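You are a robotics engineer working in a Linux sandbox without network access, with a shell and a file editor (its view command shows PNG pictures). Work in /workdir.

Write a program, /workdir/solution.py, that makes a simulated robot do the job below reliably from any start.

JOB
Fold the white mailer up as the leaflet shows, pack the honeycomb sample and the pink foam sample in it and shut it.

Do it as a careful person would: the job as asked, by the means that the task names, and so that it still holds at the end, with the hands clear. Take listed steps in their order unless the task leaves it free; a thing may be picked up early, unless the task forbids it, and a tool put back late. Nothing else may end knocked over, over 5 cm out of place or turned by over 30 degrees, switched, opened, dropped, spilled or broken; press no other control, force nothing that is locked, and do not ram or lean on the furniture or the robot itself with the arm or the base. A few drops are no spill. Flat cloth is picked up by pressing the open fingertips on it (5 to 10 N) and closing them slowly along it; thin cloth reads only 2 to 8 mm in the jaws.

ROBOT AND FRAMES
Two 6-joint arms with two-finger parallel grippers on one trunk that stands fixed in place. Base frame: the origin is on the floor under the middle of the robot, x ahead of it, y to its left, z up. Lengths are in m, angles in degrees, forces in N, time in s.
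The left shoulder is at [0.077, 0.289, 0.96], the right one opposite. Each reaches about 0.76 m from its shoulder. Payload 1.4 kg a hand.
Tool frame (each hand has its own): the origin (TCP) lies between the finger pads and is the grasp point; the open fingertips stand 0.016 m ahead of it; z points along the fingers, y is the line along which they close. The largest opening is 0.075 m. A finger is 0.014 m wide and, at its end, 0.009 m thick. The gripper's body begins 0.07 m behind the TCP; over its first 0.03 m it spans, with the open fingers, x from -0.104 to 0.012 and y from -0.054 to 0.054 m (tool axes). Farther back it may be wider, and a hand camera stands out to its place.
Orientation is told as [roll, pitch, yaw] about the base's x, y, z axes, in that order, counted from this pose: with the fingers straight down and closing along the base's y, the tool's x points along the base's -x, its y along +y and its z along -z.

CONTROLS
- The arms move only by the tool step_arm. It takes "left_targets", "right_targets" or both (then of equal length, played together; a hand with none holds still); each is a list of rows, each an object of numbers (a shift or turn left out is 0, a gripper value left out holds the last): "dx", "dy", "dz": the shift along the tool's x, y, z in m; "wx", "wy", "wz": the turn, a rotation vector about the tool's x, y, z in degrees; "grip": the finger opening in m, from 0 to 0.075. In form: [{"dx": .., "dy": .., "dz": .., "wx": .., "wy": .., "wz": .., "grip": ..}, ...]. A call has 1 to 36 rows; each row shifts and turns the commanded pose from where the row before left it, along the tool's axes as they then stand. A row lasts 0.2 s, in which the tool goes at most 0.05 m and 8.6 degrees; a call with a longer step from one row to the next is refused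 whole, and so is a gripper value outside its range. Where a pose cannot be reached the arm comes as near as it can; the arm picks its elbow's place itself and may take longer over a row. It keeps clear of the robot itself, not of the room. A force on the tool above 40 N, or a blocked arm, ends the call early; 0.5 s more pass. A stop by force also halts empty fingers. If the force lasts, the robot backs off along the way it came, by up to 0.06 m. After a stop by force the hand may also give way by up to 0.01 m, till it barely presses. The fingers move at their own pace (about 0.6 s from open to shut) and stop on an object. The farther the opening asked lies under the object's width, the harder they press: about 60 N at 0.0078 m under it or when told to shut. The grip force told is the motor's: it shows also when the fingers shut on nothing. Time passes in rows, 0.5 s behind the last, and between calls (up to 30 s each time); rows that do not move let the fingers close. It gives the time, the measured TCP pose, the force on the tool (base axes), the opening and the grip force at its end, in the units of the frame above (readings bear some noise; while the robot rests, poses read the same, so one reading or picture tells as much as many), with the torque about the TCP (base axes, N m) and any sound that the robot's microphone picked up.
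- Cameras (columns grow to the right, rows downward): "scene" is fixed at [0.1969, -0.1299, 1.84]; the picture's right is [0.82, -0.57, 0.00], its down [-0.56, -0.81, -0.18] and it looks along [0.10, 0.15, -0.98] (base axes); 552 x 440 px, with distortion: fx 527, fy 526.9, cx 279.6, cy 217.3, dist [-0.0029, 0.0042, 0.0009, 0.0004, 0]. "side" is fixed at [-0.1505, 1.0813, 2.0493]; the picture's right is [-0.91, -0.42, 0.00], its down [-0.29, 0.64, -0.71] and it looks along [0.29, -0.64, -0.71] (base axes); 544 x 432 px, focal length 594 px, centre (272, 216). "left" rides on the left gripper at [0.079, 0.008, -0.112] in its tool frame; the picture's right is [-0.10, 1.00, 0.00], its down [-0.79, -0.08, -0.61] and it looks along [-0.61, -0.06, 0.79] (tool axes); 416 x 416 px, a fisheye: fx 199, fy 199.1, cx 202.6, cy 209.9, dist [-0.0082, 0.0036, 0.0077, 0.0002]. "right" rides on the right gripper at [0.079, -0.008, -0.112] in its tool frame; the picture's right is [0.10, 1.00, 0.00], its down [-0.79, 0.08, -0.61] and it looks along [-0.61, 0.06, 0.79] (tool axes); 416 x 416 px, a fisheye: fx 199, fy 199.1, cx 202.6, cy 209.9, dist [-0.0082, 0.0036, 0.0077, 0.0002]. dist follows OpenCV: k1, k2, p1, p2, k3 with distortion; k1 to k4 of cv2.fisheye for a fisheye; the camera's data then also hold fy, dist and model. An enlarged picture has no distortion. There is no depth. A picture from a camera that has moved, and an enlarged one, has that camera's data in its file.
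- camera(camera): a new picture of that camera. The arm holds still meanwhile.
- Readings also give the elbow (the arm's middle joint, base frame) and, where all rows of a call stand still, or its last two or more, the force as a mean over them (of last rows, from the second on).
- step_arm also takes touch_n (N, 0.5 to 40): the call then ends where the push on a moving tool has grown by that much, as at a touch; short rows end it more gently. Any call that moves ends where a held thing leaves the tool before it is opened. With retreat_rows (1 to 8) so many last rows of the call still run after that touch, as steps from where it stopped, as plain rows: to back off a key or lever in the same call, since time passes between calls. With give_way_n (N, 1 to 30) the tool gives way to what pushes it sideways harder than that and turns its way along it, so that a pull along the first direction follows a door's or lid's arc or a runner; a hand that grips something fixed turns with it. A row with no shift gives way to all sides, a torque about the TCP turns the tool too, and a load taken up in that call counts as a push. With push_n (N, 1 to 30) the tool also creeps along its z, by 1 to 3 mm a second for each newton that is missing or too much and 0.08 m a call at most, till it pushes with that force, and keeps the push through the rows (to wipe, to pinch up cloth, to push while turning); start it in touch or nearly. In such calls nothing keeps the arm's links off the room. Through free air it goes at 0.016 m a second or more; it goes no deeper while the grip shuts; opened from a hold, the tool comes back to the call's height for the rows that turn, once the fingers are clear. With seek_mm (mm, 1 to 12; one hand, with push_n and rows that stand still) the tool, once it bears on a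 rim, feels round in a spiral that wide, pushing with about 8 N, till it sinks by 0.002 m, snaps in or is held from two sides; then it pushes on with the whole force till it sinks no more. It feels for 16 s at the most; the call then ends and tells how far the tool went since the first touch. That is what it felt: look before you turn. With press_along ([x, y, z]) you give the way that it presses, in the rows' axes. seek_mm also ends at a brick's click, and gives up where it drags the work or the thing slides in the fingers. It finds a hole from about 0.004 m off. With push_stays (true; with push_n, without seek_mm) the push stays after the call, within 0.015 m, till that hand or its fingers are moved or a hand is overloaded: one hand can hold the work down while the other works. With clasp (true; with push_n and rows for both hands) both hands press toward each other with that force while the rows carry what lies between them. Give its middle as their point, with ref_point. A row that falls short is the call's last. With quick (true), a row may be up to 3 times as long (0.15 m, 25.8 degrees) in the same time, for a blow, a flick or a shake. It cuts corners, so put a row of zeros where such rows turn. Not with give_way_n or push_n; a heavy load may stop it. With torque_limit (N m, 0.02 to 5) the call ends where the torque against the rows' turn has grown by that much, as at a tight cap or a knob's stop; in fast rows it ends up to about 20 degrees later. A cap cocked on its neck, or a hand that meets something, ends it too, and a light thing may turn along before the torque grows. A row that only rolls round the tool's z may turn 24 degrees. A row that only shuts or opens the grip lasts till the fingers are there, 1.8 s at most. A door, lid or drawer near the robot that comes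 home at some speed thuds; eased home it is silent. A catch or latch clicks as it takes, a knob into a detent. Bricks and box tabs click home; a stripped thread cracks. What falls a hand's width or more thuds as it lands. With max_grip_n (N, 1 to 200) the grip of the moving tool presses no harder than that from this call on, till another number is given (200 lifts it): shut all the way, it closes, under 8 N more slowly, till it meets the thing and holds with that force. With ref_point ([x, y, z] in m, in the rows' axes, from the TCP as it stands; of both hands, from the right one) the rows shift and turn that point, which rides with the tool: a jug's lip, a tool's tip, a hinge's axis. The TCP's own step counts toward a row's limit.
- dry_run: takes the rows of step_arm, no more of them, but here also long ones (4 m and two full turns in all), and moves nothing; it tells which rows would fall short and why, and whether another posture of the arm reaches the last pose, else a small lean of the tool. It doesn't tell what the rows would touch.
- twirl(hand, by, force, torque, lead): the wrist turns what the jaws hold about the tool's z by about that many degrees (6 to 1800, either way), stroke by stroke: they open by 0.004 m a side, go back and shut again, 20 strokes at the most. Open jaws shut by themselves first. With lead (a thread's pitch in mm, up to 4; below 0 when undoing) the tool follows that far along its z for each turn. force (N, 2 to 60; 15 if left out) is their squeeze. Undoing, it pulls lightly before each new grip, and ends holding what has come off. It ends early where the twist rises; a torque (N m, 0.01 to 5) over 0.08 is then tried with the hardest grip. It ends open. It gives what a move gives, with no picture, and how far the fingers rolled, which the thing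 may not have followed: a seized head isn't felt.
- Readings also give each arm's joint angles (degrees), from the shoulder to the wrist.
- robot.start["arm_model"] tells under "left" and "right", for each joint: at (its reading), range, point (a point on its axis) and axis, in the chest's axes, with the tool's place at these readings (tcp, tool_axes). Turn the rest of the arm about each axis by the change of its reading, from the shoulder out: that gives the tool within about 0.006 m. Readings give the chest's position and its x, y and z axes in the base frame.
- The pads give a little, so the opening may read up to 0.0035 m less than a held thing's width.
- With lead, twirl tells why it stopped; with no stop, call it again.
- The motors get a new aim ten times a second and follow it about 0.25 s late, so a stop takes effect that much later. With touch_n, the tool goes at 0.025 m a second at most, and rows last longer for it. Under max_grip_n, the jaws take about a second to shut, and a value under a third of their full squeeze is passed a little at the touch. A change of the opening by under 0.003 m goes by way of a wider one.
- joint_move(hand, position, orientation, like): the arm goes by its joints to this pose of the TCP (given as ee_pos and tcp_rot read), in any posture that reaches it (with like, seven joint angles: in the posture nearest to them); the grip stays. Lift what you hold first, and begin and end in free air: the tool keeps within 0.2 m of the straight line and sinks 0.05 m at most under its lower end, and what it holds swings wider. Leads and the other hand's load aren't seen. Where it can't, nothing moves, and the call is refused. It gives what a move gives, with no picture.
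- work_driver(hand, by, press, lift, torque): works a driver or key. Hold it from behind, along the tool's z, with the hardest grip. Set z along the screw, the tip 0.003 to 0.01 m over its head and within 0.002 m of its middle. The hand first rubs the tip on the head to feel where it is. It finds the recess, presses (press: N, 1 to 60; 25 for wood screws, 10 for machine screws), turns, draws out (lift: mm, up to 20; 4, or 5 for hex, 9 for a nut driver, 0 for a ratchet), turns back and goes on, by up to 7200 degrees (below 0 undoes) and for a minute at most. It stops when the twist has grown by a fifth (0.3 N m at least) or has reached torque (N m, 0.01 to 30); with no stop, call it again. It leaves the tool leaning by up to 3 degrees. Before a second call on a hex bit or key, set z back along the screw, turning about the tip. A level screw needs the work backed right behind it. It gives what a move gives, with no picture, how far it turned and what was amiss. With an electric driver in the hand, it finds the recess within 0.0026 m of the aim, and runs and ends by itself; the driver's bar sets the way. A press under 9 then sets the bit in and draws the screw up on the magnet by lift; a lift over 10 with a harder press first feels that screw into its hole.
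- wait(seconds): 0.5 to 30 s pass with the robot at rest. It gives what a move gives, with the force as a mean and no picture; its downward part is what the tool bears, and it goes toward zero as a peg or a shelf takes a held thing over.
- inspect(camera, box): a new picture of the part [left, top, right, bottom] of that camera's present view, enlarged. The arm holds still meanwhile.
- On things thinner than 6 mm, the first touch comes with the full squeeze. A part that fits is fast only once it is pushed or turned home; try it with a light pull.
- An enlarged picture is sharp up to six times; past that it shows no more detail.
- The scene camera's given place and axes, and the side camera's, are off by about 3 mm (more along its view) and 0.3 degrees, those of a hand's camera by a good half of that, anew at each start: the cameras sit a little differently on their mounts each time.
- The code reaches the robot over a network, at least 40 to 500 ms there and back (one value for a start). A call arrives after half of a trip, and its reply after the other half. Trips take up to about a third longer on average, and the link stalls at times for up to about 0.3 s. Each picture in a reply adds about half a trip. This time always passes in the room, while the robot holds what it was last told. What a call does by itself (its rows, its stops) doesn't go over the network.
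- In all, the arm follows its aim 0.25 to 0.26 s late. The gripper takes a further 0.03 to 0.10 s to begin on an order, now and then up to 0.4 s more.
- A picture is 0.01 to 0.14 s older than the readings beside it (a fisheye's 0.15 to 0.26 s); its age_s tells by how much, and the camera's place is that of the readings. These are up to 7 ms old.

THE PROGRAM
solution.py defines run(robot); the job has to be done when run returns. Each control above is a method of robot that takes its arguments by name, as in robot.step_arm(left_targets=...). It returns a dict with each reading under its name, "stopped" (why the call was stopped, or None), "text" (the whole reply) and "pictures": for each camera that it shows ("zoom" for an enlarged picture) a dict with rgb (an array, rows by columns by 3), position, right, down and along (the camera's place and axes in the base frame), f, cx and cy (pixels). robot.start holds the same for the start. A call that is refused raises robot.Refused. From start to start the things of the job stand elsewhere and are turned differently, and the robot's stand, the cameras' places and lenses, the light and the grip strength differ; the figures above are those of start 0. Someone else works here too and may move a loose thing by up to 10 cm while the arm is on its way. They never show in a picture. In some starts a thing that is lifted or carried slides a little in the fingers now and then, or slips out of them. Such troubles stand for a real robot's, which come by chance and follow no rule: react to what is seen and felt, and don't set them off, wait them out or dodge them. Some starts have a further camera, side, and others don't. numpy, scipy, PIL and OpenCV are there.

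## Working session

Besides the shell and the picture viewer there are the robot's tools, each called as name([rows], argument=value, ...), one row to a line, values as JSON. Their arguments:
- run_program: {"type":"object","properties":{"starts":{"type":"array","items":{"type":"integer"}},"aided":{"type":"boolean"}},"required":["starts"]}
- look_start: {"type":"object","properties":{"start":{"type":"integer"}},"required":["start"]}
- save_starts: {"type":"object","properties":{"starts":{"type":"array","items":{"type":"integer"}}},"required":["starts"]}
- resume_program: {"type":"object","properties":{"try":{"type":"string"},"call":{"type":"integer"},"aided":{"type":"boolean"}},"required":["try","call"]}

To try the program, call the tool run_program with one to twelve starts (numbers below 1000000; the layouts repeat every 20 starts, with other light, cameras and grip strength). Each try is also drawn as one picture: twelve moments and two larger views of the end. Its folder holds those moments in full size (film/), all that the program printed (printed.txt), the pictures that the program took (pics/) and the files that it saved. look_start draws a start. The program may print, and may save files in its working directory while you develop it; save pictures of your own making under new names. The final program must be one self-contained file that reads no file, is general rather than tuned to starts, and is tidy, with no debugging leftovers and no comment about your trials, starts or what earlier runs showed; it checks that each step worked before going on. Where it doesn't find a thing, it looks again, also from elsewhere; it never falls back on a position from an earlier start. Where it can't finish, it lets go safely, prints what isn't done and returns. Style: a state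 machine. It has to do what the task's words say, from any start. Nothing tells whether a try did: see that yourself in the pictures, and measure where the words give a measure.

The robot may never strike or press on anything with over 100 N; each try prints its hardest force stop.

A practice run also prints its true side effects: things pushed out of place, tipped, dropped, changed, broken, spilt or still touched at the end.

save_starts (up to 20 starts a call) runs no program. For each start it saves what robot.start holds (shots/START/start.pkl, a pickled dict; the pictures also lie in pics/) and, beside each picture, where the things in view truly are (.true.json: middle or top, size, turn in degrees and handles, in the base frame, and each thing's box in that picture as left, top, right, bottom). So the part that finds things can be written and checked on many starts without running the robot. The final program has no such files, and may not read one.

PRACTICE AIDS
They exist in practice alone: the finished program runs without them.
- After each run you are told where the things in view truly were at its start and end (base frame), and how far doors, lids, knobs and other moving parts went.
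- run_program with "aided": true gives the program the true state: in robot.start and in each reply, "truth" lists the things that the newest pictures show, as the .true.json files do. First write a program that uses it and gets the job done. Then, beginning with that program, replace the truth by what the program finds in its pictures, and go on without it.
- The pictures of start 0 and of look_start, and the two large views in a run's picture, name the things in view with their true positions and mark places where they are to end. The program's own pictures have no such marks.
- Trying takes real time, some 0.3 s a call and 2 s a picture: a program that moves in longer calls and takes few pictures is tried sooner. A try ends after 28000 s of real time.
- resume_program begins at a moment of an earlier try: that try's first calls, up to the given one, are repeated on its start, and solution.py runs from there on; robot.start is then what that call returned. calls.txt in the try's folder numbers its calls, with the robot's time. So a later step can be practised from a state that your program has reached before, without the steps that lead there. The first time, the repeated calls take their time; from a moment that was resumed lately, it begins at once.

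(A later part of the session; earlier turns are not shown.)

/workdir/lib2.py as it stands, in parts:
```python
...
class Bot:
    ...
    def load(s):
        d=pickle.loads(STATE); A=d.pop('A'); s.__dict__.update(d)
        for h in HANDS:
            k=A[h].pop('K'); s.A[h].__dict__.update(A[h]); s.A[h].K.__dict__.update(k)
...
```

```bash
cd /workdir; cat lib2.py
```

```text
import numpy as np, pickle, cv2
from scipy.spatial.transform import Rotation as Rot
from scipy.optimize import least_squares
np.set_printoptions(precision=4,suppress=True,linewidth=200)
R0=np.diag([-1.,1,-1]); HANDS=('left','right')
def rpy2R(a): return Rot.from_euler('xyz',a,degrees=True).as_matrix()@R0
def R2rpy(R): return Rot.from_matrix(R@R0).as_euler('xyz',degrees=True)
def rv(v): return cv2.Rodrigues(np.radians(np.array(v,float)))[0]
def rexp(v): return cv2.Rodrigues(np.array(v,float))[0]
def rlog(R): return Rot.from_matrix(R).as_rotvec()
def unit(v): v=np.array(v,float); return v/np.linalg.norm(v)
TXT=open('log.txt','w')
def say(*a): print(*a,file=TXT,flush=True)
JI=[0,1,3,4,5,6]
def axrot(a,t):
    K=np.array([[0,-a[2],a[1]],[a[2],0,-a[0]],[-a[1],a[0],0]]); return np.eye(3)+np.sin(t)*K+(1-np.cos(t))*K@K
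class Kin:
    def __init__(s,start,h):
        m=start['arm_model'][h]; C=np.array(start['chest axes']).T; o=np.array(start['chest position'])
        s.q0=np.radians(m['at'])[JI]; s.lim=np.radians(m['range'])[JI]
        s.pt=np.array(m['point'])[JI]@C.T+o; a=np.array(m['axis'])[JI]@C.T; s.ax=a/np.linalg.norm(a,axis=1)[:,None]
        s.p0=C@m['tcp']+o; u,_,vt=np.linalg.svd(C@np.array(m['tool_axes']).T); s.R0=u@vt
    def fk(s,q,full=False):
        R=np.eye(3); t=np.zeros(3); pts=np.zeros((6,3)); axs=np.zeros((6,3))
        for j in range(6):
            pts[j]=R@s.pt[j]+t; axs[j]=R@s.ax[j]; R=R@axrot(s.ax[j],q[j]-s.q0[j]); t=pts[j]-R@s.pt[j]
        p=R@s.p0+t; R=R@s.R0
        if full: return p,R,np.vstack([np.cross(axs,p-pts).T,axs.T]),pts
        return p,R
    def ik(s,p,R,q,n=30):
        q=np.array(q,float)
        for i in range(n):
            pq,Rq,J,_=s.fk(q,True); e=np.r_[p-pq,Rot.from_matrix(R@Rq.T).as_rotvec()*.2]; J[3:]*=.2
            if np.linalg.norm(e)<2e-5: break
            d=J.T@np.linalg.solve(J@J.T+1e-5*np.eye(6),e); q=np.clip(q+d*min(1,.4/np.abs(d).max()),s.lim[:,0],s.lim[:,1])
        return q,np.linalg.norm(e)
HALF=[(0,-99.7),(6,-101.3),(9.5,-105),(11,-110.7),(96.2,-110.7),(96.2,-108.8),(118,-107),(143,-92.7),(143,-59),(139,-54.8),(138,-53.9),(158.7,-53.2),(158.7,-49),(222,-46),(222,-10),(224.7,-8),(224.7,8),(222,10),(222,46),(158.7,49),(158.7,53.2),(138,53.9),(139,55),(143,59),(143,93),(118,107.5),(96,109),(96,115),(104,118),(113,124),(122,133),(130,145),(137.3,156.5),(137.3,187.3),(88,204.5),(88,211.5),(82.8,211.5),(82.8,243),(81.5,251),(76.5,258),(69,263),(61,264.5),(0,264.5)]
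OUT=np.array(HALF+[(-u,v) for u,v in HALF[-2:0:-1]])/1000
def samples(poly,step,minlen=0.008):
    P=[];N=[]
    for a,b in zip(poly,np.roll(poly,-1,0)):
        L=np.linalg.norm(b-a)
        if L<minlen: continue
        n=max(1,int(L/step)); t=(b-a)/L
        for i in range(n): P.append(a+(b-a)*(i+.5)/n); N.append([t[1],-t[0]])
    return np.array(P),np.array(N)
def project(c,P,pos=None,Rc=None):
    if pos is None: pos=np.array(c['position']); Rc=camR(c)
    q=(P-pos)@Rc
    if c.get('model')=='fisheye':
        r=np.hypot(q[...,0],q[...,1])+1e-12; t=np.arctan2(r,q[...,2]); k=c['dist']; t2=t*t
        s=t*(1+t2*(k[0]+t2*(k[1]+t2*(k[2]+t2*k[3]))))/r; x=q[...,0]*s; y=q[...,1]*s
    else:
        z=np.maximum(q[...,2],1e-6); x=q[...,0]/z; y=q[...,1]/z
        if c.get('dist') is not None:
            k=c['dist']; r2=x*x+y*y; s=1+r2*(k[0]+r2*(k[1]+r2*k[4]))
            x,y=x*s+2*k[2]*x*y+k[3]*(r2+2*x*x),y*s+k[2]*(r2+2*y*y)+2*k[3]*x*y
    return np.stack([x*c['f']+c['cx'],y*c.get('fy',c['f'])+c['cy']],-1)
def camR(c):
    u,_,vt=np.linalg.svd(np.array([c['right'],c['down'],c['along']]).T); return u@vt
def classes(rgb):
    im=rgb.astype(np.float32)+1; R,G,B=im[...,0],im[...,1],im[...,2]
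    gr=np.log(G/R); lum=np.log(G)
    m=(gr>0.13)&(G>40)&(G>B*0.95)
    g0=np.median(gr[m]); l0=np.median(lum[m])
    w=(lum>l0+0.35)&(np.abs(np.log(B/G))<0.3)&(gr>-0.2); gw=np.median(gr[w]); lw=np.median(lum[w])
    t=np.clip((gr-gw)/(g0-gw),0,1)
    table=np.clip(t*3-1,0,1)*np.clip((lum-l0+1.0)*3,0,1)
    card=np.clip(2-t*3,0,1)*np.clip((lum-l0)*5,0,1)
    return card,table,R
def samp(im,xy): return cv2.remap(im,xy[...,0].astype(np.float32),xy[...,1].astype(np.float32),cv2.INTER_LINEAR,borderValue=0)
def fit_cam(c,P,N,pos,Rc,ranges=(25,18,12,8,5,3,3,2.5)):
    card,table,R=classes(c['rgb']); pos0=pos.copy()
    for rg in ranges:
        out=((pos-P)*N).sum(1)>0; Q=P.copy(); Q[out,2]-=0.0028
        x=project(c,Q,pos,Rc); T=np.cross([0,0,1.],N); t=project(c,Q+T*1e-3,pos,Rc)-x; n=np.stack([t[:,1],-t[:,0]],1); n/=np.linalg.norm(n,axis=1)[:,None]
        n*=np.sign(((project(c,Q+N*1e-3,pos,Rc)-x)*n).sum(1))[:,None]
        Q[out,2]+=0.0014; x=project(c,Q,pos,Rc)
        s=np.arange(-rg,rg+.01,.5); X=x[:,None]+s[None,:,None]*n[:,None]; nn=n[:,None]
        gr=samp(R,X-nn*.75)-samp(R,X+nn*.75)
        sc=samp(card,X-nn*2.5)*samp(table,X+nn*2.5)*gr
        k=np.clip((sc*np.exp(-.5*(s/rg)**2)).argmax(1),1,len(s)-2); i=np.arange(len(x)); ok=sc[i,k]>8
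        a,b,d=gr[i,k-1],gr[i,k],gr[i,k+1]; off=s[k]+.5*np.clip((a-d)/(2*(a-2*b+d)-1e-6),-1,1)
        J=np.zeros((len(x),6))
        for j in range(6):
            e=np.zeros(6); e[j]=1e-4
            J[:,j]=((project(c,Q,pos+e[:3],Rot.from_rotvec(e[3:]).as_matrix()@Rc)-x)*n).sum(1)/1e-4
        d=np.zeros(6); sg=max(rg/5,.5)
        for it in range(6):
            r=off-J@d; w=ok/(1+(r/sg)**2)**(1 if it<3 else 2)
            H=J.T@(J*w[:,None])/sg**2+np.diag([1/.01**2]*3+[1/.1**2]*3)
            d=np.linalg.solve(H,J.T@(w*off)/sg**2)
        pos=pos+d[:3]; Rc=Rot.from_rotvec(d[3:]).as_matrix()@Rc
    good=ok&(np.abs(r)<1)
    return pos,Rc,int(good.sum()),float(np.sqrt(np.mean(r[good]**2))),np.sqrt(np.diag(np.linalg.inv(H))),(x+n*off[:,None])[good]
def blank_pts(cx,cy,yaw):
    P,N=samples(OUT,0.005); Rb=rv([0,0,yaw])
    return np.c_[P,np.zeros(len(P))]@Rb.T+[cx,cy,0.7428],np.c_[N,np.zeros(len(N))]@Rb.T
PLAY=np.radians([.33,1.05,.7,.7,.75,.5]); KP=np.array([80,80,80,10,10,10.]); TIP=np.array([0,0,.016])
class Arm:
    def __init__(s,start,h):
        s.h=h; s.K=Kin(start,h); s.off=np.zeros(6); s.mount=np.zeros(6); s.side=np.zeros(6); s.push=np.zeros(3); s.trim=np.zeros(6)
        c=start['pictures'][h]; p,R=np.array(start[h+'_ee_pos']),rpy2R(start[h+'_tcp_rot']); s.cp=R.T@(c['position']-p); s.cR=R.T@camR(c)
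        s.read(start); s.cmd=(p,R); s.qd=s.q.copy(); s.ext=s.q.copy()
    def read(s,r):
        h=s.h; s.q=s.K.ik(np.array(r[h+'_ee_pos']),rpy2R(r[h+'_tcp_rot']),np.radians(r[h+'_joint angles'])[JI])[0]; s.F=np.array(r[h+'_wrist_force']); s.g=r[h+'_grip_width']
    def tip(s,q=None):
        p,R=s.K.fk((s.q if q is None else q)+s.off); return p+R@TIP,R
    def cam(s,q=None,off=None,mount=None):
        m=s.mount if mount is None else mount; p,R=s.K.fk((s.q if q is None else q)+(s.off if off is None else off)); return p+R@(s.cp+m[:3]),R@rexp(m[3:])@s.cR
    def solve(s,p,R,q=None):
        q,e=s.K.ik(p-R@TIP,R,(s.qd if q is None else q)+s.off); return q-s.off,e
    def force(s):
        p,R,J,_=s.K.fk(s.q,True); A=(J[:3]+np.cross(J[3:].T,R@TIP).T).T; w=1/(PLAY*KP)
        return np.linalg.lstsq(A*w[:,None],(s.q-s.qc+PLAY*s.side)*KP*w,rcond=None)[0]
    def command(s,q,push):
        for j in range(6):
            d=q[j]-s.ext[j]
            if d*s.side[j]>0: s.ext[j]=q[j]
            elif abs(d)>.001: s.side[j]=np.sign(d); s.ext[j]=q[j]
        s.qd=q; s.push=push
        p,R,J,_=s.K.fk(q,True)
        s.qc=np.clip(q+PLAY*s.side+s.trim+J.T@np.r_[push,np.cross(R@TIP,push)]/KP,s.K.lim[:,0]+.01,s.K.lim[:,1]-.01)
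        return s.K.fk(s.qc)
def W(p,R,g=None,f=(0,0,0)): return (np.array(p,float),R,g,np.array(f,float))
class Bot:
    def __init__(s,robot):
        s.r=robot; s.last=robot.start
        if STATE:
            s.A={h:Arm.__new__(Arm) for h in HANDS}
            for a in s.A.values(): a.K=Kin.__new__(Kin)
            s.load(); return
        s.A={h:Arm(robot.start,h) for h in HANDS}; s.obs=[]; s.T={}; s.take(robot.start); s.n=0
        s.fixed={k:{a:(b if a!='rgb' else b[:,:,:0]) for a,b in c.items()} for k,c in robot.start['pictures'].items() if k in('scene','side')}
    def take(s,r):
        s.last=r; s.n=getattr(s,'n',0)+1
        if 'left_ee_pos' in r:
            for a in s.A.values(): a.read(r)
        for t in r.get('truth',[]): s.T[t['name'].replace('white mailer ','')]=t
        return r
    def sync(s,h,p=None,R=None):
        a=s.A[h]
        if p is None: q=a.q
        else: q=a.solve(np.array(p),R,a.q)[0]
        p,R=a.K.fk(q); s.take(s.r.joint_move(hand=h,position=list(map(float,p)),orientation=list(map(float,R2rpy(R)))))
        a.cmd=(p,R); a.qd=q.copy(); a.ext=q.copy(); a.side[:]=0; a.push=np.zeros(3); a.qc=q.copy()
    def send(s,poses,hold=0,**kw):
        rows={h:[] for h in poses}; n=len(next(iter(poses.values())))
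        for i in range(n):
            k=1
            for h in poses:
                (p,R),g=poses[h][i]; p0,R0_=s.A[h].cmd; k=max(k,int(np.ceil(max(np.linalg.norm(p-p0)/.048,np.linalg.norm(rlog(R0_.T@R))/.146))))
            for h in poses:
                (p,R),g=poses[h][i]; p0,Ra=s.A[h].cmd; w=rlog(Ra.T@R)/k
                for j in range(k):
                    d=(Ra@rexp(w*j)).T@(p-p0)/k; row=dict(zip(('dx','dy','dz','wx','wy','wz'),map(float,np.r_[d,np.degrees(w)])))
                    if g is not None: row['grip']=float(g)
                    rows[h].append(row)
                s.A[h].cmd=(p,R)
        for h in rows: rows[h]+=[{}]*hold
        for i in range(0,len(next(iter(rows.values()))),36):
            r=s.take(s.r.step_arm(**{h+'_targets':x[i:i+36] for h,x in rows.items()},**kw))
            t=[l for l in r['text'].split('\n') if not l.startswith(('left_','right_','chest','time','left joints','right joints'))]
            if t or r['stopped']: say('   !',s.n,t,r['stopped'])
            if r['stopped'] or 'out of reach' in r['text']: raise RuntimeError('stopped')
    def go(s,left=None,right=None,v=.02,w=5,hold=2,**kw):
        ways={h:x for h,x in(('left',left),('right',right)) if x}; poses={h:[] for h in ways}
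        for i in range(max(map(len,ways.values()))):
            seg={}; n=1
            for h,x in ways.items():
                a=s.A[h]; p0,Ra=a.tip(a.qd); p,R,g,f=x[min(i,len(x)-1)]; dr=rlog(Ra.T@R); seg[h]=(p0,Ra,a.push,p,dr,g,f)
                n=max(n,int(np.ceil(max(np.linalg.norm(p-p0)/v,np.degrees(np.linalg.norm(dr))/w,np.linalg.norm(f-a.push)/3)-.01)))
            for h,(p0,Ra,f0,p,dr,g,f) in seg.items():
                a=s.A[h]
                for k in range(1,n+1):
                    q,e=a.solve(p0+(p-p0)*k/n,Ra@rexp(dr*k/n))
                    if e>.001 and k==n: say('   ! ik short',h,round(e*1000,1),np.degrees(q).round())
                    poses[h].append((a.command(q,f0+(f-f0)*k/n),g))
        s.send(poses,hold,**kw)
    def settle(s,*hands,n=2,tol=.0015):
        for it in range(n):
            poses={}
            for h in hands:
                a=s.A[h]; e=a.qd-a.q
                if np.linalg.norm(a.tip()[0]-a.tip(a.qd)[0])<tol: continue
                for j in range(6):
                    if abs(e[j])<.002: continue
                    if np.sign(e[j])==a.side[j]: a.trim[j]+=e[j]
                    else: a.side[j]=np.sign(e[j]); a.trim[j]=0
                poses[h]=[(a.command(a.qd,a.push),None)]
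            if not poses: break
            s.send(poses,2)
        for h in hands: s.A[h].trim[:]=0
    def pic(s,h):
        c=s.take(s.r.camera(camera=h))['pictures'][h]; a=s.A[h]; R=camR(c)@a.cR.T
        c['q']=a.K.ik(np.array(c['position'])-R@a.cp,R,a.q)[0]; return c
    def zoom(s,cam,P,half):
        c=s.fixed[cam]; x,y=project(c,np.array(P)); a=half/np.linalg.norm(np.array(P)-c['position'])*c['f']; H,W=c['rgb'].shape[:2]
        return s.take(s.r.inspect(camera=cam,box=[int(max(0,x-a)),int(max(0,y-a*.8)),int(min(W,x+a)),int(min(H,y+a*.8))]))['pictures']['zoom']
    def setbox(s,x,y,yaw): s.box=np.array([x,y,yaw]); s.c=np.array([x,y,.74]); s.Rb=rv([0,0,yaw])
    def truebox(s): m=s.T['white mailer']; s.setbox(m['centre'][0],m['centre'][1],m['yaw'])
    def P(s,u,v,z): return s.c+s.Rb@[u/1000,v/1000,z/1000]
    def O(s,spin=0,lean=(0,0)):
        """lean: (toward +u, toward +v) of the pointing direction, deg; spin about vertical first"""
        return s.Rb@rv([lean[1],-lean[0],0])@rv([0,0,90+spin])@R0
    def B(s,u,v,z,spin=0,lean=(0,0),g=None,f=(0,0,0)): return W(s.P(u,v,z),s.O(spin,lean),g,s.Rb@np.array(f,float))
    def X(s,p,R,g=None,f=(0,0,0)): return W(s.P(*p),s.Rb@R,g,s.Rb@np.array(f,float))
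    def wait(s,t):
        while t>0: s.take(s.r.wait(seconds=min(t,30))); t-=30
    def loc(s,p): return (s.Rb.T@(p-s.c)*1000).round(1)
    def look(s,h):
        c=s.pic(h); P,N=blank_pts(*s.box); pos,Rc,n,rms,sd,X=fit_cam(c,P,N,*s.A[h].cam(c['q']))
        if n>100: s.obs.append((h,c['q'],s.Rb.T@(pos-s.c),s.Rb.T@Rc))
        say('look',h,n,round(rms,2),((pos-s.A[h].cam(c['q'])[0])*1000).round(1))
    def relook(s,h):
        s.look(h); h,q,p,R=s.obs[-1]; pm,Rm=s.A[h].cam(q); Rb=Rm@R.T; c=pm-Rb@p; s.setbox(c[0],c[1],np.degrees(np.arctan2(Rb[1,0],Rb[0,0]))); say('box now',s.box,c[2])
    def calibrate(s):
        pr=np.array(([.03]*6+[.0015]*3+[.003]*3)*2+[.01,.01,1.]); b0=s.box.copy()
        def f(x):
            Rb=rv([0,0,b0[2]+x[26]]); c=np.r_[b0[:2]+x[24:26],.74]; r=[x/pr]
            for h,q,p,R in s.obs:
                y=x[:12] if h=='left' else x[12:24]; pm,Rm=s.A[h].cam(q,y[:6],y[6:]); r+=[(c+Rb@p-pm)/.0006,rlog(Rb@R@Rm.T)/.003]
            return np.concatenate(r)
        x=least_squares(f,np.zeros(27),loss='soft_l1',f_scale=2).x; s.setbox(*(b0+x[24:]))
        for h,y in zip(HANDS,(x[:12],x[12:24])): s.A[h].off=y[:6]; s.A[h].mount=y[6:]; say('cal',h,np.degrees(y[:6]).round(2),(y[6:9]*1e3).round(1))
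        say('box',s.box,x[24:],'rms',f(x)[27:].std().round(2))
    def show(s,h,tag=''):
        a=s.A[h]; p,R=a.tip(); say(s.n,tag,h[0],'tip',s.loc(p),'err',(s.Rb.T@(p-a.tip(a.qd)[0])*1000).round(1),'F',(s.Rb.T@a.F).round(1),'Fe',(s.Rb.T@a.force()).round(1),'g',round(a.g*1000,1))
    def angles(s,*names):
        T={t['name'].replace('white mailer ',''):t for t in s.last.get('truth',[])}; m=T.get('white mailer')
        say('    box',m and '%s %s %s'%(s.loc(np.array(m['centre'])),m['yaw'],m['tilt']),{short(k):t['now'] for k,t in T.items() if 'now' in t and abs(t['now'])>.5})
    def load(s):
        d=pickle.loads(STATE); A=d.pop('A'); s.__dict__.update(d)
        for h in HANDS:
            k=A[h].pop('K'); s.A[h].__dict__.update(A[h]); s.A[h].K.__dict__.update(k)
    def save(s,name): say('CKPT',name,s.n); pickle.dump({k:v for k,v in s.__dict__.items() if k not in('r','last')}|{'A':{h:a.__dict__|{'K':a.K.__dict__} for h,a in s.A.items()}},open(name+'.ck','wb'))
def startup(b):
    b.truebox()
    for h in HANDS: b.sync(h)
    park={'left':W([.3,.42,.95],R0,0),'right':W([.28,-.27,.95],R0,0)}
    b.go(left=[park['left']],right=[park['right']],v=.04,w=8)
    for h,sg in(('left',-1),('right',1)):
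        for u,v,z,sp,lean in[(80,60,130,0,(-15,10)),(150,0,70,40,(-35,0)),(40,100,70,-50,(0,10)),(0,20,60,0,(0,30)),(60,90,60,70,(-20,10))]:
            b.go(**{h:[b.B(sg*u,v,z,sg*sp,(sg*lean[0],lean[1]))]},v=.04,w=8,hold=5); b.look(h)
        b.go(**{h:[park[h]]},v=.04,w=8)
    b.calibrate(); return park
def short(k):
    w=k.split(); sd={'left':'L','right':'R'}.get(w[0],'')
    if sd: w=w[1:]
    return (w[0][0]+'ear' if w[-1]=='ear' else w[-1] if w[-1] in('top','wing') else w[0])+sd
def mirror(poly,su=1,sv=1): return [(su*u,sv*v) for u,v in poly]
def rect(u0,u1,v0,v1): return [(u0,v0),(u1,v0),(u1,v1),(u0,v1)]
EAR=[(95,54.8),(139,54.8),(143,59),(143,93),(118,107.3),(95,109)]
WING=[(87.2,114),(96,115),(104,118),(113,124),(122,133),(130,145),(137.3,156.5),(137.3,187.3),(87.2,204.5)]
TUCK=[(82.8,209.9),(82.8,243),(81.5,251),(76.5,258),(69,263),(61,264.5)]
PANELS={'base':(None,(0,0),(1,0),rect(-98.4,98.4,-51.5,51.5)),
 'front':('base',(0,-51.5),(-1,0),rect(-95,95,-110.7,-51.5)),
 'back':('base',(0,51.5),(1,0),rect(-95,95,51.5,110.4)),
 'lid':('back',(0,110.4),(1,0),rect(-87.2,87.2,110.4,209.9)),
 'tuck':('lid',(0,209.9),(1,0),TUCK+mirror(TUCK,-1)[::-1])}
for _s,_k in((-1,'L'),(1,'R')):
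    PANELS.update({'fear'+_k:('front',(_s*95,0),(0,-_s),mirror(EAR,_s,-1)),'bear'+_k:('back',(_s*95,0),(0,-_s),mirror(EAR,_s)),
     'outer'+_k:('base',(_s*98.4,0),(0,-_s),mirror(rect(98.4,157.2,-53.2,53.2),_s)),'top'+_k:('outer'+_k,(_s*157.2,0),(0,-_s),mirror(rect(157.2,164,-49,49),_s)),
     'inner'+_k:('top'+_k,(_s*164,0),(0,-_s),mirror([(164,-49),(222,-46),(222,46),(164,49)],_s)),'wing'+_k:('lid',(_s*87.2,0),(0,-_s),mirror(WING,_s))})
def frame(name,ang):
    """flat coords (mm, z from card mid-plane) -> box coords (mm, z from table)"""
    par,pv,ax,_=PANELS[name]
    if par is None: return np.eye(3),np.array([0,0,1.4])
    R,t=frame(par,ang); r=axrot((ax[0],ax[1],0),np.radians(ang.get(name,0))); p=np.array([pv[0],pv[1],0.])
    return R@r,t+R@(p-r@p)
def on(name,ang,u,v,z=0):
    R,t=frame(name,ang); return R@[u,v,z]+t
def aim(z,x):
    z=unit(z); y=unit(np.cross(z,x)); return np.c_[np.cross(y,z),y,z]
def sind(a): return np.sin(np.radians(a))
def cosd(a): return np.cos(np.radians(a))
```

```bash
cd /workdir; cat geo.py dry.py mk.py e.py e_front.py off.py; ls runs; ls start0 start0/pics
```

```text
import numpy as np, pickle
from scipy.spatial import cKDTree
def boxpts(x0,x1,y0,y1,z0,z1,s=8):
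    g=[np.linspace(a,b,max(2,int((b-a)/s)+1)) for a,b in((x0,x1),(y0,y1),(z0,z1))]
    P=np.stack(np.meshgrid(*g),-1).reshape(-1,3); return P[((P==[x0,y0,z0])|(P==[x1,y1,z1])).any(1)]
def handpts(g):
    """mm, origin at fingertip, tool axes -> dict of parts"""
    F=[]
    for z in np.arange(0,-87,-4.3):
        t=-z/86; x0=-7-53*t**1.25; x1=7+5*t; th=9+13*t
        for x in np.linspace(x0,x1,int((x1-x0)/5)+2): F+=[(x,g/2,z),(x,g/2+th,z),(x,g/2+th/2,z)]
    F=np.array(F); w=max(46,g/2+17)
    a=np.linspace(0,2*np.pi,16,endpoint=False)
    cyl=np.array([(-45+32*np.cos(t),32*np.sin(t),z) for t in a for z in range(-116,-190,-12)])
    return {'f+':F,'f-':F*[1,-1,1],'body':np.vstack([boxpts(-104 if g>30 else -96,12,-w,w,-116,-86),cyl]),'cam':np.vstack([np.array([79,0,-128])+22*sph(),boxpts(0,66,-6,6,-134,-122)])}
def sph(n=40):
    i=np.arange(n)+.5; z=1-2*i/n; a=i*2.39996; return np.c_[np.sqrt(1-z*z)*np.cos(a),np.sqrt(1-z*z)*np.sin(a),z]
S=sph()
def armpts(K,q,g):
    p,R,J,pts=K.fk(q,True); tip=p+R@[0,0,.016]; d={k:v/1000@R.T+tip for k,v in handpts(g*1000).items()}
    ax4=J[3:,3]; ax5=J[3:,4]
    cs=[(pts[3]+ax4*t,.035) for t in(-.02,.02)]+[(pts[4]-ax5*t,.035) for t in(0,.04)]+[((pts[3]+pts[4])/2,.035)]
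    d['wrist']=np.vstack([c+r*S for c,r in cs]); d['fore']=np.vstack([pts[2]+(pts[3]-pts[2])*t+.04*S for t in np.linspace(0,.9,8)])
    return d
def polydist(P,poly):
    A=np.array(poly,float); B=np.roll(A,-1,0); E=B-A; D=P[:,None,:2]-A
    t=np.clip((D*E).sum(-1)/(E*E).sum(-1),0,1); d=np.linalg.norm(D-t[...,None]*E,axis=-1).min(1)
    c=E[:,0]*D[...,1]-E[:,1]*D[...,0]; d[(c>=-20).all(1)|(c<=20).all(1)]=0
    return np.hypot(d,P[:,2])-1.4
def clear(G,parts,c,Rb,ang):
    out={}
    for k,P in parts.items():
        out[k,'table']=(P[:,2].min()-.74)*1000
        out[k,'slab']=np.maximum(P[:,0]-.169,P[:,2]-.845).min()*1000
        if k=='fore': continue
        Q=(P-c)@Rb*1000
        for n,(_,_,_,poly) in G['PANELS'].items():
            R,t=G['frame'](n,ang); L=(Q-t)@R; m=np.abs(L[:,2])<40
            if m.any(): out[k,n]=polydist(L[m],poly).min()
    return out
def between(A,B):
    best=(9,None,None)
    for kb,Pb in B.items():
        T=cKDTree(Pb)
        for ka,Pa in A.items(): best=min(best,(T.query(Pa,distance_upper_bound=.3)[0].min(),ka,kb))
    return round(best[0]*1000),best[1],best[2]
"""offline run of e.py: kinematics + clearances only.  usage: dry.py [RUN ckpt] ; b.ang = planned panel angles"""
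import sys,glob,pickle,os,geo,numpy as np
STATE=None
if len(sys.argv)>2: STATE=open(sorted(glob.glob(f'runs/{sys.argv[1]}*'))[-1]+f'/{sys.argv[2]}.ck','rb').read()
exec(open(os.environ.get('LIB','lib2.py')).read().replace("TXT=open('log.txt','w')","TXT=sys.stdout")); exec(open('e.py').read())
class R_:
    start=pickle.load(open('shots/19/start.pkl','rb'))
_go=Bot.go; Bot.send=lambda s,*a,**k:None
for n in('settle','pic','zoom','show','angles','save','wait','look'): setattr(Bot,n,lambda s,*a,**k:None)
def go(s,left=None,right=None,**kw):
    ways={h:x for h,x in(('left',left),('right',right)) if x}; n=max(map(len,ways.values())); worst={}; bt=(999,); qs={h:[] for h in ways}
    for i in range(n):
        _go(s,**{h:[x[min(i,len(x)-1)]] for h,x in ways.items()},**kw); parts={}
        for h in HANDS:
            a=s.A[h]; w=ways[h][min(i,len(ways[h])-1)] if h in ways else None
            if w and w[2] is not None: a.g=w[2]
            parts[h]=geo.armpts(a.K,a.qd+a.off,a.g); a.q=a.qd.copy()
            if h in ways: qs[h].append(np.degrees(a.qd))
            A=s.ang[min(i,len(s.ang)-1)] if isinstance(getattr(s,'ang',{}),list) else getattr(s,'ang',{})
            for (k,p),d in geo.clear(globals(),parts[h],s.c,s.Rb,A).items():
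                k='f' if k in('f+','f-') else k
                if d<(3 if k=='f' else 12): key=f'{h[0]}.{k}/{p}'; worst[key]=min(worst.get(key,(99,)),(round(d),i))
        bt=min(bt,geo.between(parts['left'],parts['right'])+(i,))
    print(sys._getframe(1).f_lineno,{h[0]:' '.join(f'{a:.0f}..{b:.0f}' for a,b in zip(np.min(q,0)[2:],np.max(q,0)[2:])) for h,q in qs.items()},' '.join(f'{k}={d}@{i}' for k,(d,i) in worst.items()),bt if bt[0]<60 else '')
Bot.go=go
run(R_())
import sys,glob,pickle,os
lib=os.environ.get('LIB','lib2.py'); st='STATE=None\n'
if len(sys.argv)>2:
    run=sorted(glob.glob(f'runs/{sys.argv[1]}*'))[-1]; d=open(f'{run}/{sys.argv[2]}.ck','rb').read(); st=f'STATE={d!r}\n'; print('resume',run,'call',pickle.loads(d)['n'])
open('solution.py','w').write(st+open(lib).read()+open('e.py').read())
def run(robot):
    b=Bot(robot); B=b.B; X=b.X
    L=lambda u,z,a=0,v=0,f=0:B(u,v,z,0,(a,0),0,(0,0,-f))
    H=lambda z,f=0:B(70,0,z,0,(-35,0),0,(0,0,-f))
    def st(tag): 
        a=b.A['left']; say(tag,b.loc(a.tip()[0]),(b.Rb.T@a.force()).round(1),(b.Rb.T@a.F).round(1),[b.T['left '+k]['now'] for k in('outer wall','wall top','inner wall')])
    b.go(right=[B(72,0,30,40,(-25,10)),H(30),H(9),H(6,14)],v=.01,left=[L(-170,40,50)])
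    b.ang={'outerL':85,'topL':18}; b.go(left=[L(-170,70,25),L(-130,45,10)]); st('out')
    for u in(-112,-104,-96,-88,-80,-70,-60): b.go(left=[L(u,45,10)],v=.005,hold=4); st(u)
    b.go(left=[L(-150,45,10),L(-150,160,0),L(-40,160,0),L(-40,110,0)]); st('in')
    def at(th,r=105,d=8):
        t=np.radians(th); return L(-98-r*np.cos(t)+d*np.sin(t),1+r*np.sin(t)+d*np.cos(t)-8,0,0)
    b.go(left=[at(115)]); st('')
    for low in(65,45,25,5):
        b.go(left=[at(t) for t in range(105,low-1,-10)],v=.02); st('push %d'%low); b.wait(5)
        b.go(left=[at(t) for t in range(low,116,10)],v=.02); st('rest')
    b.go(left=[at(t) for t in range(105,4,-10)]+[L(-195,3,0,0,5)],v=.02); st('flat'); b.wait(30); b.go(left=[at(t) for t in range(15,116,10)],v=.02); st('rest')
def run(robot):
    b=Bot(robot); B=b.B; X=b.X
    H=lambda z,f=0:B(45,25,z,0,(-38,0),0,(0,0,-f))
    V=aim([0,0,-1],[-1,0,0]); V0=aim([0,0,-1],[-1,0,0]); u=-62
    D=lambda v,z,f=(0,0,0),sp=0:B(0,v,z,sp,(0,0),.075,f)
    b.go(left=[D(20,100),D(20,20)],v=.04,w=8); b.go(left=[D(20,5),D(20,2,(0,0,-6))],v=.008); b.show('left')
    for v in(22,35,45): b.go(left=[D(v,2,(0,3.8,-6))],v=.005); b.show('left','drag'); b.angles()
    b.go(left=[D(45,2,(0,0,-6)),D(45,10),D(45,60),B(-120,0,140,0,(0,0),0)]); b.angles(); b.ang={}
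    if b.last['time']>0: b.truebox(); b.setbox(b.box[0]-.008,b.box[1]-.004,b.box[2]-1); b.relook('left')
    else: b.setbox(b.box[0]+.025,*b.box[1:])
    b.go(right=[B(100,0,120,0,(-30,0),0),H(30)],left=[X((-150,-60,150),V,0),X((u,-130,40),V,0)],v=.04,w=8)
    b.go(right=[H(9),H(6,14)],left=[X((u,-128,10),V),X((u,-126,0),V)],v=.008); b.show('right'); b.show('left'); b.angles(); b.save('ready')
    def at(th,extra=0):
        r=np.interp(th,[0,45,90],[59,59,46]); A={'front':th}; t,n=frame('front',A)[0][:,1:].T
        return X(on('front',A,u,-51.5-r,-1.4)-[0,6.5,0],V if th<30 else V0,0,n*((.004*min(th,.44*th+6.7))/r*1000+extra)+t*np.interp(th,[0,35,70],[4,4,0]))
    b.go(left=[at(0)],v=.005); b.show('left','pre')
    for a0,a1 in((0,15),(15,30),(30,45),(45,60),(60,80),(80,100),(100,140)):
        T=range(a0+5,a1+1,5); b.ang=[{'front':t} for t in T]; b.go(left=[at(t) for t in T]); b.show('left',a1); b.angles()
        if b.last['time']>0 and b.T['front wall']['now']<3: return
    b.ang={'front':140}; b.go(left=[at(140,8)]); b.show('left'); b.angles(); b.zoom('side',b.P(0,0,30),.25); b.wait(40); b.angles()
    T=range(130,69,-10); b.ang=[{'front':t} for t in T]; b.go(left=[X(on('front',{'front':t},u,-97,-1.4)-[0,6.5,0],V0) for t in T]); b.angles()
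    V=V0; b.ang={'front':84}; b.go(left=[X((u,-85,90),V)]); b.angles(); b.save('front')
    b.go(left=[X((u,-35,90),V),X((u,-35,45),V)])
    back=lambda t,f=0:X(on('front',{'front':t},u,-97,1.4)+[0,6.5,0],V,0,(0,0,-f))
    for low in(68,55,40,20,0):
        b.go(left=[back(t) for t in np.arange(90,low-1,-5)]+[back(low,3*(low==0))]); b.angles(); b.wait(5)
        b.go(left=[back(t) for t in np.arange(low+10,101,10)]); b.angles(); say('')
    b.go(left=[back(t) for t in np.arange(90,0,-10)]+[back(0,3)]); b.wait(30); b.go(left=[back(t) for t in np.arange(10,101,10)]); b.angles()
import geo,pickle,numpy as np
STATE=None
exec(open('lib1.py').read().replace("TXT=open('log.txt','w')","import sys;TXT=sys.stdout")); exec(open('model.py').read())
st=pickle.load(open('shots/19/start.pkl','rb')); KK={h:Kin(st,h) for h in HANDS}
def pose(h,box,p,R,q=None):
    c=np.array([box[0],box[1],.74]); Rb=rv([0,0,box[2]]); K=KK[h]; R=Rb@R; P=c+Rb@np.array(p)/1000-R@TIP
    best=None
    for q0 in ([q] if q is not None else [])+[np.radians([(25 if h=='left' else -25),20,85,60,90,a]) for a in(0,80,-80)]:
        qq,e=K.ik(P,R,q0,60)
        if best is None or e<best[1]-1e-4: best=(qq,e)
        if e<1e-4: break
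    return best
def report(h,box,p,R,g,ang,q=None,tag='',skip=(),other=None,lim=12):
    q,e=pose(h,box,p,R,q); K=KK[h]; parts=geo.armpts(K,q,g); c=geo.clear(globals(),parts,np.array([box[0],box[1],.74]),rv([0,0,box[2]]),ang)
    m={}
    for (k,n),d in c.items():
        k='f' if k[0]=='f' and k!='fore' else k
        if d<lim and not(k=='f' and n in skip): m[k+'/'+n]=min(m.get(k+'/'+n,99),round(d))
    print(tag,np.degrees(q).round().astype(int),'ERR %.0f'%(e*1000) if e>.001 else '',m,geo.between(parts,other) if other else '')
    return q,parts
002_start2
003_start2
004_start2
005_start19
005_start4
006_start19
007_start19
008_start19
009_start19
010_start19
011_start19
012_start19
013_start19
014_start19
015_start19
016_start19
017_start19
018_start19
start0:
pics

start0/pics:
000_left.json
000_left.png
000_right.json
000_right.png
000_scene.json
000_scene.png
000_side.json
000_side.png
```

View /workdir/start0/pics/000_scene.png

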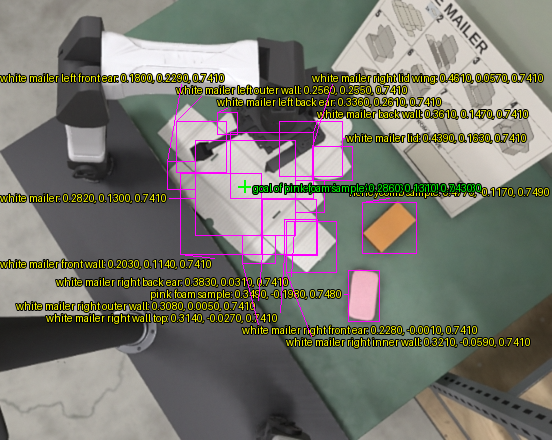

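View /workdir/start0/pics/000_side.png

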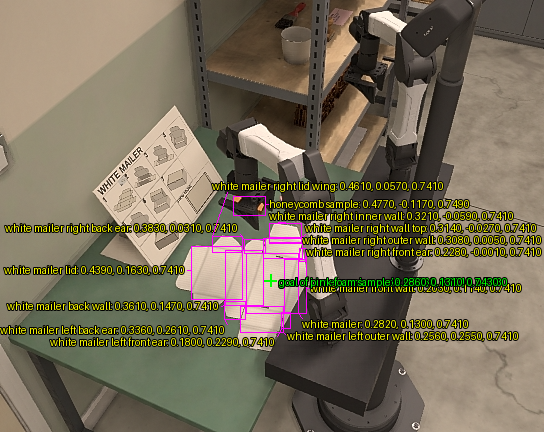

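```bash
cd /workdir; cat e_lift.py; ls runs/017* runs/018*; tail -70 runs/017*/log.txt | cut -c1-200
```

```text
def run(robot):
    b=Bot(robot); B=b.B; X=b.X; u=-62; H=lambda z,f=0:B(45,25,z,0,(-38,0),0,(0,0,-f)); V=aim([0,0,-1],[-1,0,0])
    def st(tag): 
        a=b.A['left']; say(tag,b.loc(a.tip()[0]),(b.Rb.T@a.force()).round(1),b.T['front wall']['now'],b.T['white mailer']['centre'])
    b.go(right=[H(20),B(150,0,120,0,(-30,0),0)],left=[X((u,-127,30),V),X((u,-100,80),V)],v=.04,w=8)
    D=lambda v,z,f=(0,0,0),sp=0:B(-20,v,z,sp,(0,0),.075,f)
    b.go(left=[D(0,80),D(0,20)],v=.04,w=8); b.go(left=[D(0,5),D(0,2,(0,0,-12))],v=.008); st('press')
    for v in(2,10,20): b.go(left=[D(v,2,(0,6,-12))],v=.003); st('drag')
    b.go(left=[D(20,2,(0,0,-12)),D(20,10),D(20,60),B(-120,0,140,0,(0,0),0)])
    if b.last['time']>0: b.truebox(); b.setbox(b.box[0]-.008,b.box[1]-.004,b.box[2]-1); b.relook('left')
    else: b.setbox(b.box[0]+.02,*b.box[1:])
    b.go(right=[B(100,0,120,0,(-30,0),0),H(30)],left=[X((-150,-60,150),V,0),X((u,-125,40),V,0)],v=.04,w=8)
    b.go(right=[H(9),H(6,14)],v=.008); b.save('ready')
    for nm,lean,g,off,z0,pre in(('closed',0,0,-6.5,0,3),('closed',0,0,-6.5,0,5),('fwd8',8,0,-6.5,1,4),('pad',7,.06,30,4,2.5),('pad',7,.06,30,4,4.5)):
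        V=aim([0,sind(lean),-cosd(lean)],[-1,0,0])
        def at(th,f,dz=0,gap=0):
            A={'front':th}; t,n=frame('front',A)[0][:,1:].T
            return X(on('front',A,u,-110.7-gap,-1.4)+[0,off,z0],V,g,t*f+[0,0,dz])
        w=at(0,0,0,5); b.go(left=[X((u,-120,30),V),(w[0]+[0,0,.03],)+w[1:]]); b.go(left=[w,at(0,0,-2,5)],v=.008); st(nm+' down')
        b.go(left=[at(0,6,-2,-2)],v=.004); st('slide')
        b.go(left=[at(0,pre,-1)],v=.004); st('pre')
        for th in(4,8,12,16):
            b.go(left=[at(th,pre)],v=.002); st(th)
        b.go(left=[at(16,0,0,10)]); st('off'); say('')
runs/017_start19:
calls.txt
film
film.png
log.txt
pics
printed.txt
ready.ck
solution.py

runs/018_start19:
calls.txt
film
film.png
log.txt
pics
printed.txt
solution.py
press [-22.9  -1.9   1.5] [-0.2  0.  11.6] 0.0 [0.372, 0.114, 0.741]
drag [-22.9   6.5   2.2] [-0.8 -5.4 13. ] 0.1 [0.376, 0.114, 0.741]
drag [-21.7  17.5   2.1] [-0.7 -5.2 12.1] 0.1 [0.385, 0.113, 0.741]
drag [-21.   25.4   1.9] [-0.4 -5.4 10.7] 0.1 [0.391, 0.112, 0.741]
look left 216 0.19 [-0.3 -1.1 -0.4]
box now [  0.3819   0.1091 -89.0609] 0.7398510099151032
CKPT ready 52
closed down [ -65.3 -127.3    0.1] [ 0.1 -0.5  3.8] 0.1 [0.391, 0.112, 0.741]
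slide [ -66.  -112.2    0.6] [-0.9 -5.5  2.2] 0.0 [0.393, 0.112, 0.741]
pre [ -64.2 -113.8    0.8] [-0.5 -2.4  2.4] 0.1 [0.393, 0.112, 0.741]
4 [ -64.3 -114.     2.1] [-0.6 -2.  -0.9] 0.9 [0.393, 0.112, 0.741]
8 [ -64.2 -113.6    5.1] [-0.6 -1.9 -1. ] 3.8 [0.393, 0.112, 0.741]
12 [ -65.2 -112.3    9.3] [-1.  -1.5 -2.9] 6.0 [0.393, 0.112, 0.741]
16 [-56.5 -98.2  17.8] [-0.1 -0.2  0. ] 0.3 [0.393, 0.112, 0.741]
off [ -66.  -124.3   17.7] [-0.7  0.6 -0.1] 0.3 [0.393, 0.112, 0.741]

closed down [ -65.7 -124.2    0.2] [ 0.1 -0.3  5.8] 0.3 [0.393, 0.112, 0.741]
slide [ -66.  -110.7    0.8] [-0.8 -5.4  4.1] 0.1 [0.394, 0.112, 0.741]
pre [ -64.3 -111.2    1.2] [-0.6 -4.1  2.6] 0.2 [0.394, 0.112, 0.741]
4 [ -64.6 -111.3    2.6] [-0.8 -3.7 -0.2] 1.4 [0.394, 0.112, 0.741]
8 [ -64.5 -111.     6.4] [-0.7 -3.7  0.5] 5.1 [0.394, 0.112, 0.741]
12 [ -65.6 -109.8    9.4] [-1.2 -3.1 -1.9] 7.4 [0.394, 0.112, 0.741]
16 [-49.6 -84.   23. ] [ 0.2 -1.4  4.6] -0.0 [0.394, 0.112, 0.741]
off [ -67.5 -125.3   18.8] [-0.9  0.6 -0.2] 0.0 [0.394, 0.112, 0.741]

fwd8 down [ -66.  -128.2    1. ] [ 0.4 -1.1  5. ] 0.0 [0.394, 0.112, 0.741]
slide [ -59.7 -103.9    3.3] [-0.5 -4.1  1.4] -0.0 [0.394, 0.112, 0.741]
pre [ -57.4 -103.8    3.8] [-0.2 -1.6  0.1] -0.0 [0.394, 0.112, 0.741]
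4 [-48.3 -94.5  10.5] [ 0.6 -1.1  0.2] 0.0 [0.394, 0.112, 0.741]
8 [-48.4 -93.1  14.6] [ 0.4 -0.2 -1.8] 0.0 [0.394, 0.112, 0.741]
12 [-48.5 -93.2  18. ] [ 0.5 -0.1 -1.5] 0.0 [0.394, 0.112, 0.741]
16 [-49.9 -94.   21.6] [ 0.4 -0.4 -0.8] 0.0 [0.394, 0.112, 0.741]
off [ -66.5 -122.8   22. ] [-0.9  0.6  0.3] 0.0 [0.394, 0.112, 0.741]

pad down [-64.5 -90.6   3.8] [-0.1 -0.7  2.4] 0.0 [0.394, 0.112, 0.741]
slide [-60.4 -70.5   6.2] [-0.5 -4.4 -0.3] 0.3 [0.396, 0.113, 0.741]
pre [-58.6 -72.6   6.7] [-0.  -0.9 -0.7] 0.3 [0.396, 0.113, 0.741]
4 [-54.3 -68.1  10.9] [ 0.5 -1.2  0.5] 0.2 [0.396, 0.113, 0.741]
8 [-51.8 -65.3  15.4] [ 0.8 -0.7  0.1] 0.2 [0.396, 0.113, 0.741]
12 [-54.4 -65.6  18.3] [ 0.2  0.2 -2.5] 0.2 [0.396, 0.113, 0.741]
16 [-53.7 -64.8  21.1] [ 0.4  0.2 -2.3] 0.2 [0.396, 0.113, 0.741]
off [-63.1 -91.   22.7] [ 0.3 -0.4  1.6] 0.2 [0.396, 0.113, 0.741]

pad down [-64.5 -91.    3.9] [ 0.1 -1.   3.7] 0.2 [0.396, 0.113, 0.741]
slide [-60.2 -70.    6.2] [-0.4 -4.7  0.8] 0.3 [0.396, 0.113, 0.741]
pre [-58.5 -70.7   7. ] [-0.2 -2.9 -0.1] 0.3 [0.396, 0.113, 0.741]
4 [-57.  -70.5   7.8] [ 0.1 -2.4 -2. ] 0.3 [0.396, 0.113, 0.741]
8 [-47.9 -56.3  17.9] [ 0.9 -1.8  1.1] 0.2 [0.396, 0.113, 0.741]
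12 [-47.5 -52.3  22.9] [ 0.7 -0.3 -1.6] 0.2 [0.396, 0.113, 0.741]
16 [-47.8 -52.   26.4] [ 0.6 -0.2 -1.3] 0.2 [0.396, 0.113, 0.741]
off [-66.5 -89.   22.9] [-0.7  0.7 -1. ] 0.2 [0.396, 0.113, 0.741]
```

```bash
cd /workdir; cat runs/018*/log.txt | cut -c1-200 | head -40; cat runs/018*/calls.txt | sed -n '95,104p' | cut -c1-200; python3 - <<'E'
import json
d=json.load(open('shots/19/pics/000_scene.true.json'))
for t in (d if isinstance(d,list) else d.get('things',d)):
    print(t)
E
```

```text
out [-126.1   -2.    43.3] [ 1.4 -0.4 -3.5] [ 0.1 -1.4  1.3] [84.9, 18.5, 1.2]
-112 [-110.5    2.3   44.5] [0.2 0.1 0.9] [-0.1 -3.4  0.3] [84.9, 18.5, 1.2]
-104 [-102.9    1.4   44.9] [ 0.1 -0.1  0.9] [-1.8 -1.7  0.3] [87.8, 18.5, 1.2]
-96 [-96.1   1.6  44.5] [-0.2 -0.   0.5] [-1.5 -2.5  0.9] [96.4, 18.5, 1.2]
-88 [-89.1   1.1  44.3] [-0.3  0.  -0.4] [-1.5 -3.   0.8] [104.8, 18.5, 1.2]
-80 [-81.8   1.4  44.7] [-0.6  0.   0.4] [-2.4 -2.9  0.4] [113.0, 18.5, 1.2]
-70 [-71.8   1.3  43.7] [-0.6 -0.  -0. ] [-2.7 -3.1  0.1] [123.4, 18.5, 1.2]
-60 [-63.2   1.2  43.8] [-1.   0.1  0.7] [-1.4 -2.1  0.6] [130.6, 18.5, 1.2]
in [-37.9  -1.2 110.5] [ 0.2 -0.4  0.9] [0.2 0.7 0.6] [84.9, 18.5, 1.1]
 [-46.3  -0.1  85.7] [-0.1 -0.1  1. ] [-0.2 -0.6  1.1] [84.9, 18.5, 1.1]
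push 65 [-135.2    0.4   91.1] [-0. -0.  1.] [ 1.4  2.8 -0.4] [54.2, 14.8, -0.1]
rest [-46.6   2.2  84.1] [-0.3  0.2  1.5] [-1.9 -1.6  0. ] [66.9, 14.8, -0.1]
push 45 [-167.1   -2.9   72.4] [-0.1 -0.3 -0.6] [ 1.1 -0.4  1.8] [35.5, 12.5, -1.1]
rest [-44.8   1.5  82.6] [ 0.1 -0.   0.1] [-0.8 -2.4  0.1] [54.7, 12.9, -1.1]
push 25 [-188.4   -1.6   43.2] [ 0.3 -0.2  0.8] [0.2 0.4 1.3] [16.6, 12.3, -1.2]
rest [-44.7   0.4  83. ] [ 0.2 -0.1 -0.4] [-1.4 -3.1  0.2] [34.6, 12.9, -1.2]
push 5 [-200.5   -4.9    8.9] [ 0.2 -0.5 -0.1] [ 1.5 -1.1  2.6] [-0.0, 8.9, -2.6]
rest [-43.4   0.9  83.9] [ 0.3 -0.2  0.9] [-2.1 -2.2  0.4] [17.3, 12.8, -1.6]
flat [-196.9   -6.6    2.4] [-0.4 -0.6  4.9] [-1.8 -3.   8. ] [-0.0, 3.7, -4.0]
rest [-47.1   1.2  84. ] [-0.4  0.1  0.6] [-3.  -3.7  0.3] [16.5, 11.0, -1.6]
95 247.6 s step_arm
96 268.2 s wait
97 268.3 s inspect
98 272.2 s step_arm
99 272.1 s camera
100 277.5 s step_arm
101 280.1 s step_arm
102 282.4 s step_arm
103 284.2 s step_arm
104 286.0 s step_arm
{'name': 'white mailer', 'centre': [0.319, 0.122, 0.741], 'size': [0.196, 0.103, 0.003], 'yaw': -91.0, 'tilt': 0, 'foot_top_z': [0.74, 0.743], 'box': [206, 188, 285, 290]}
{'name': 'honeycomb sample', 'centre': [0.42, -0.144, 0.749], 'size': [0.1, 0.054, 0.018], 'yaw': 72.0, 'tilt': 0, 'foot_top_z': [0.74, 0.758], 'box': [326, 319, 360, 378]}
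{'name': 'white mailer inside', 'top': [0.323, 0.122, 0.743], 'size': [0.152, 0.076], 'yaw': -91.0}
{'name': 'pink foam sample', 'centre': [0.605, -0.082, 0.748], 'size': [0.1, 0.054, 0.017], 'yaw': 38.0, 'tilt': 0, 'foot_top_z': [0.74, 0.757], 'box': [399, 257, 446, 313]}
{'name': 'white mailer front wall', 'centre': [0.238, 0.123, 0.741], 'moves': 'turns', 'axis': [0.01, 1.0, 0.0], 'pivot': [0.268, 0.122, 0.741], 'now': -0.0, 'shut_open': [90.0, 0.0], 'box': [178, 203, 232, 298]}
{'name': 'white mailer back wall', 'centre': [0.4, 0.121, 0.741], 'moves': 'turns', 'axis': [-0.01, -1.0, 0.0], 'pivot': [0.371, 0.121, 0.741], 'now': -0.0, 'shut_open': [90.0, 0.0], 'box': [256, 181, 314, 273]}
{'name': 'white mailer left outer wall', 'centre': [0.32, 0.25, 0.741], 'moves': 'turns', 'axis': [1.0, -0.01, 0.0], 'pivot': [0.32, 0.22, 0.741], 'now': -0.0, 'shut_open': [90.0, 0.0], 'box': [198, 170, 255, 202]}
{'name': 'white mailer left front ear', 'centre': [0.241, 0.24, 0.741], 'handles': [[0.245, 0.257, 0.741]], 'moves': 'turns', 'axis': [1.0, -0.01, 0.0], 'pivot': [0.238, 0.218, 0.741], 'now': -0.0, 'shut_open': [90.0, 0.0], 'box': [177, 185, 205, 211]}
{'name': 'white mailer right outer wall', 'centre': [0.318, -0.006, 0.741], 'moves': 'turns', 'axis': [-1.0, 0.01, 0.0], 'pivot': [0.318, 0.024, 0.741], 'now': -0.0, 'shut_open': [90.0, 0.0], 'box': [233, 274, 296, 321]}
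{'name': 'white mailer left back ear', 'centre': [0.4, 0.238, 0.741], 'handles': [[0.396, 0.255, 0.741]], 'moves': 'turns', 'axis': [1.0, -0.01, 0.0], 'pivot': [0.402, 0.216, 0.741], 'now': 0.0, 'shut_open': [90.0, 0.0], 'box': [254, 172, 282, 189]}
{'name': 'white mailer right front ear', 'centre': [0.238, 0.005, 0.741], 'handles': [[0.242, -0.012, 0.741]], 'moves': 'turns', 'axis': [-1.0, 0.01, 0.0], 'pivot': [0.236, 0.028, 0.741], 'now': -0.0, 'shut_open': [90.0, 0.0], 'box': [203, 289, 237, 319]}
{'name': 'white mailer left wall top', 'centre': [0.321, 0.283, 0.741], 'moves': 'turns', 'axis': [1.0, -0.01, 0.0], 'pivot': [0.321, 0.279, 0.741], 'now': -0.0, 'shut_open': [90.0, 0.0], 'box': [199, 162, 245, 176]}
{'name': 'white mailer right back ear', 'centre': [0.397, 0.004, 0.741], 'handles': [[0.393, -0.013, 0.741]], 'moves': 'turns', 'axis': [-1.0, 0.01, 0.0], 'pivot': [0.4, 0.026, 0.741], 'now': 0.0, 'shut_open': [90.0, 0.0], 'box': [286, 264, 316, 294]}
{'name': 'white mailer right wall top', 'centre': [0.317, -0.039, 0.741], 'moves': 'turns', 'axis': [-1.0, 0.01, 0.0], 'pivot': [0.317, -0.035, 0.741], 'now': -0.0, 'shut_open': [90.0, 0.0], 'box': [244, 303, 295, 322]}
{'name': 'white mailer lid', 'centre': [0.48, 0.12, 0.741], 'moves': 'turns', 'axis': [-0.01, -1.0, 0.0], 'pivot': [0.43, 0.121, 0.741], 'now': -0.0, 'shut_open': [90.0, 0.0], 'box': [285, 171, 362, 260]}
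{'name': 'white mailer left inner wall', 'centre': [0.321, 0.315, 0.741], 'handles': [[0.321, 0.336, 0.741]], 'moves': 'turns', 'axis': [1.0, -0.01, 0.0], 'pivot': [0.321, 0.286, 0.741], 'now': -0.0, 'shut_open': [90.0, 0.0], 'box': [194, 145, 244, 174]}
```

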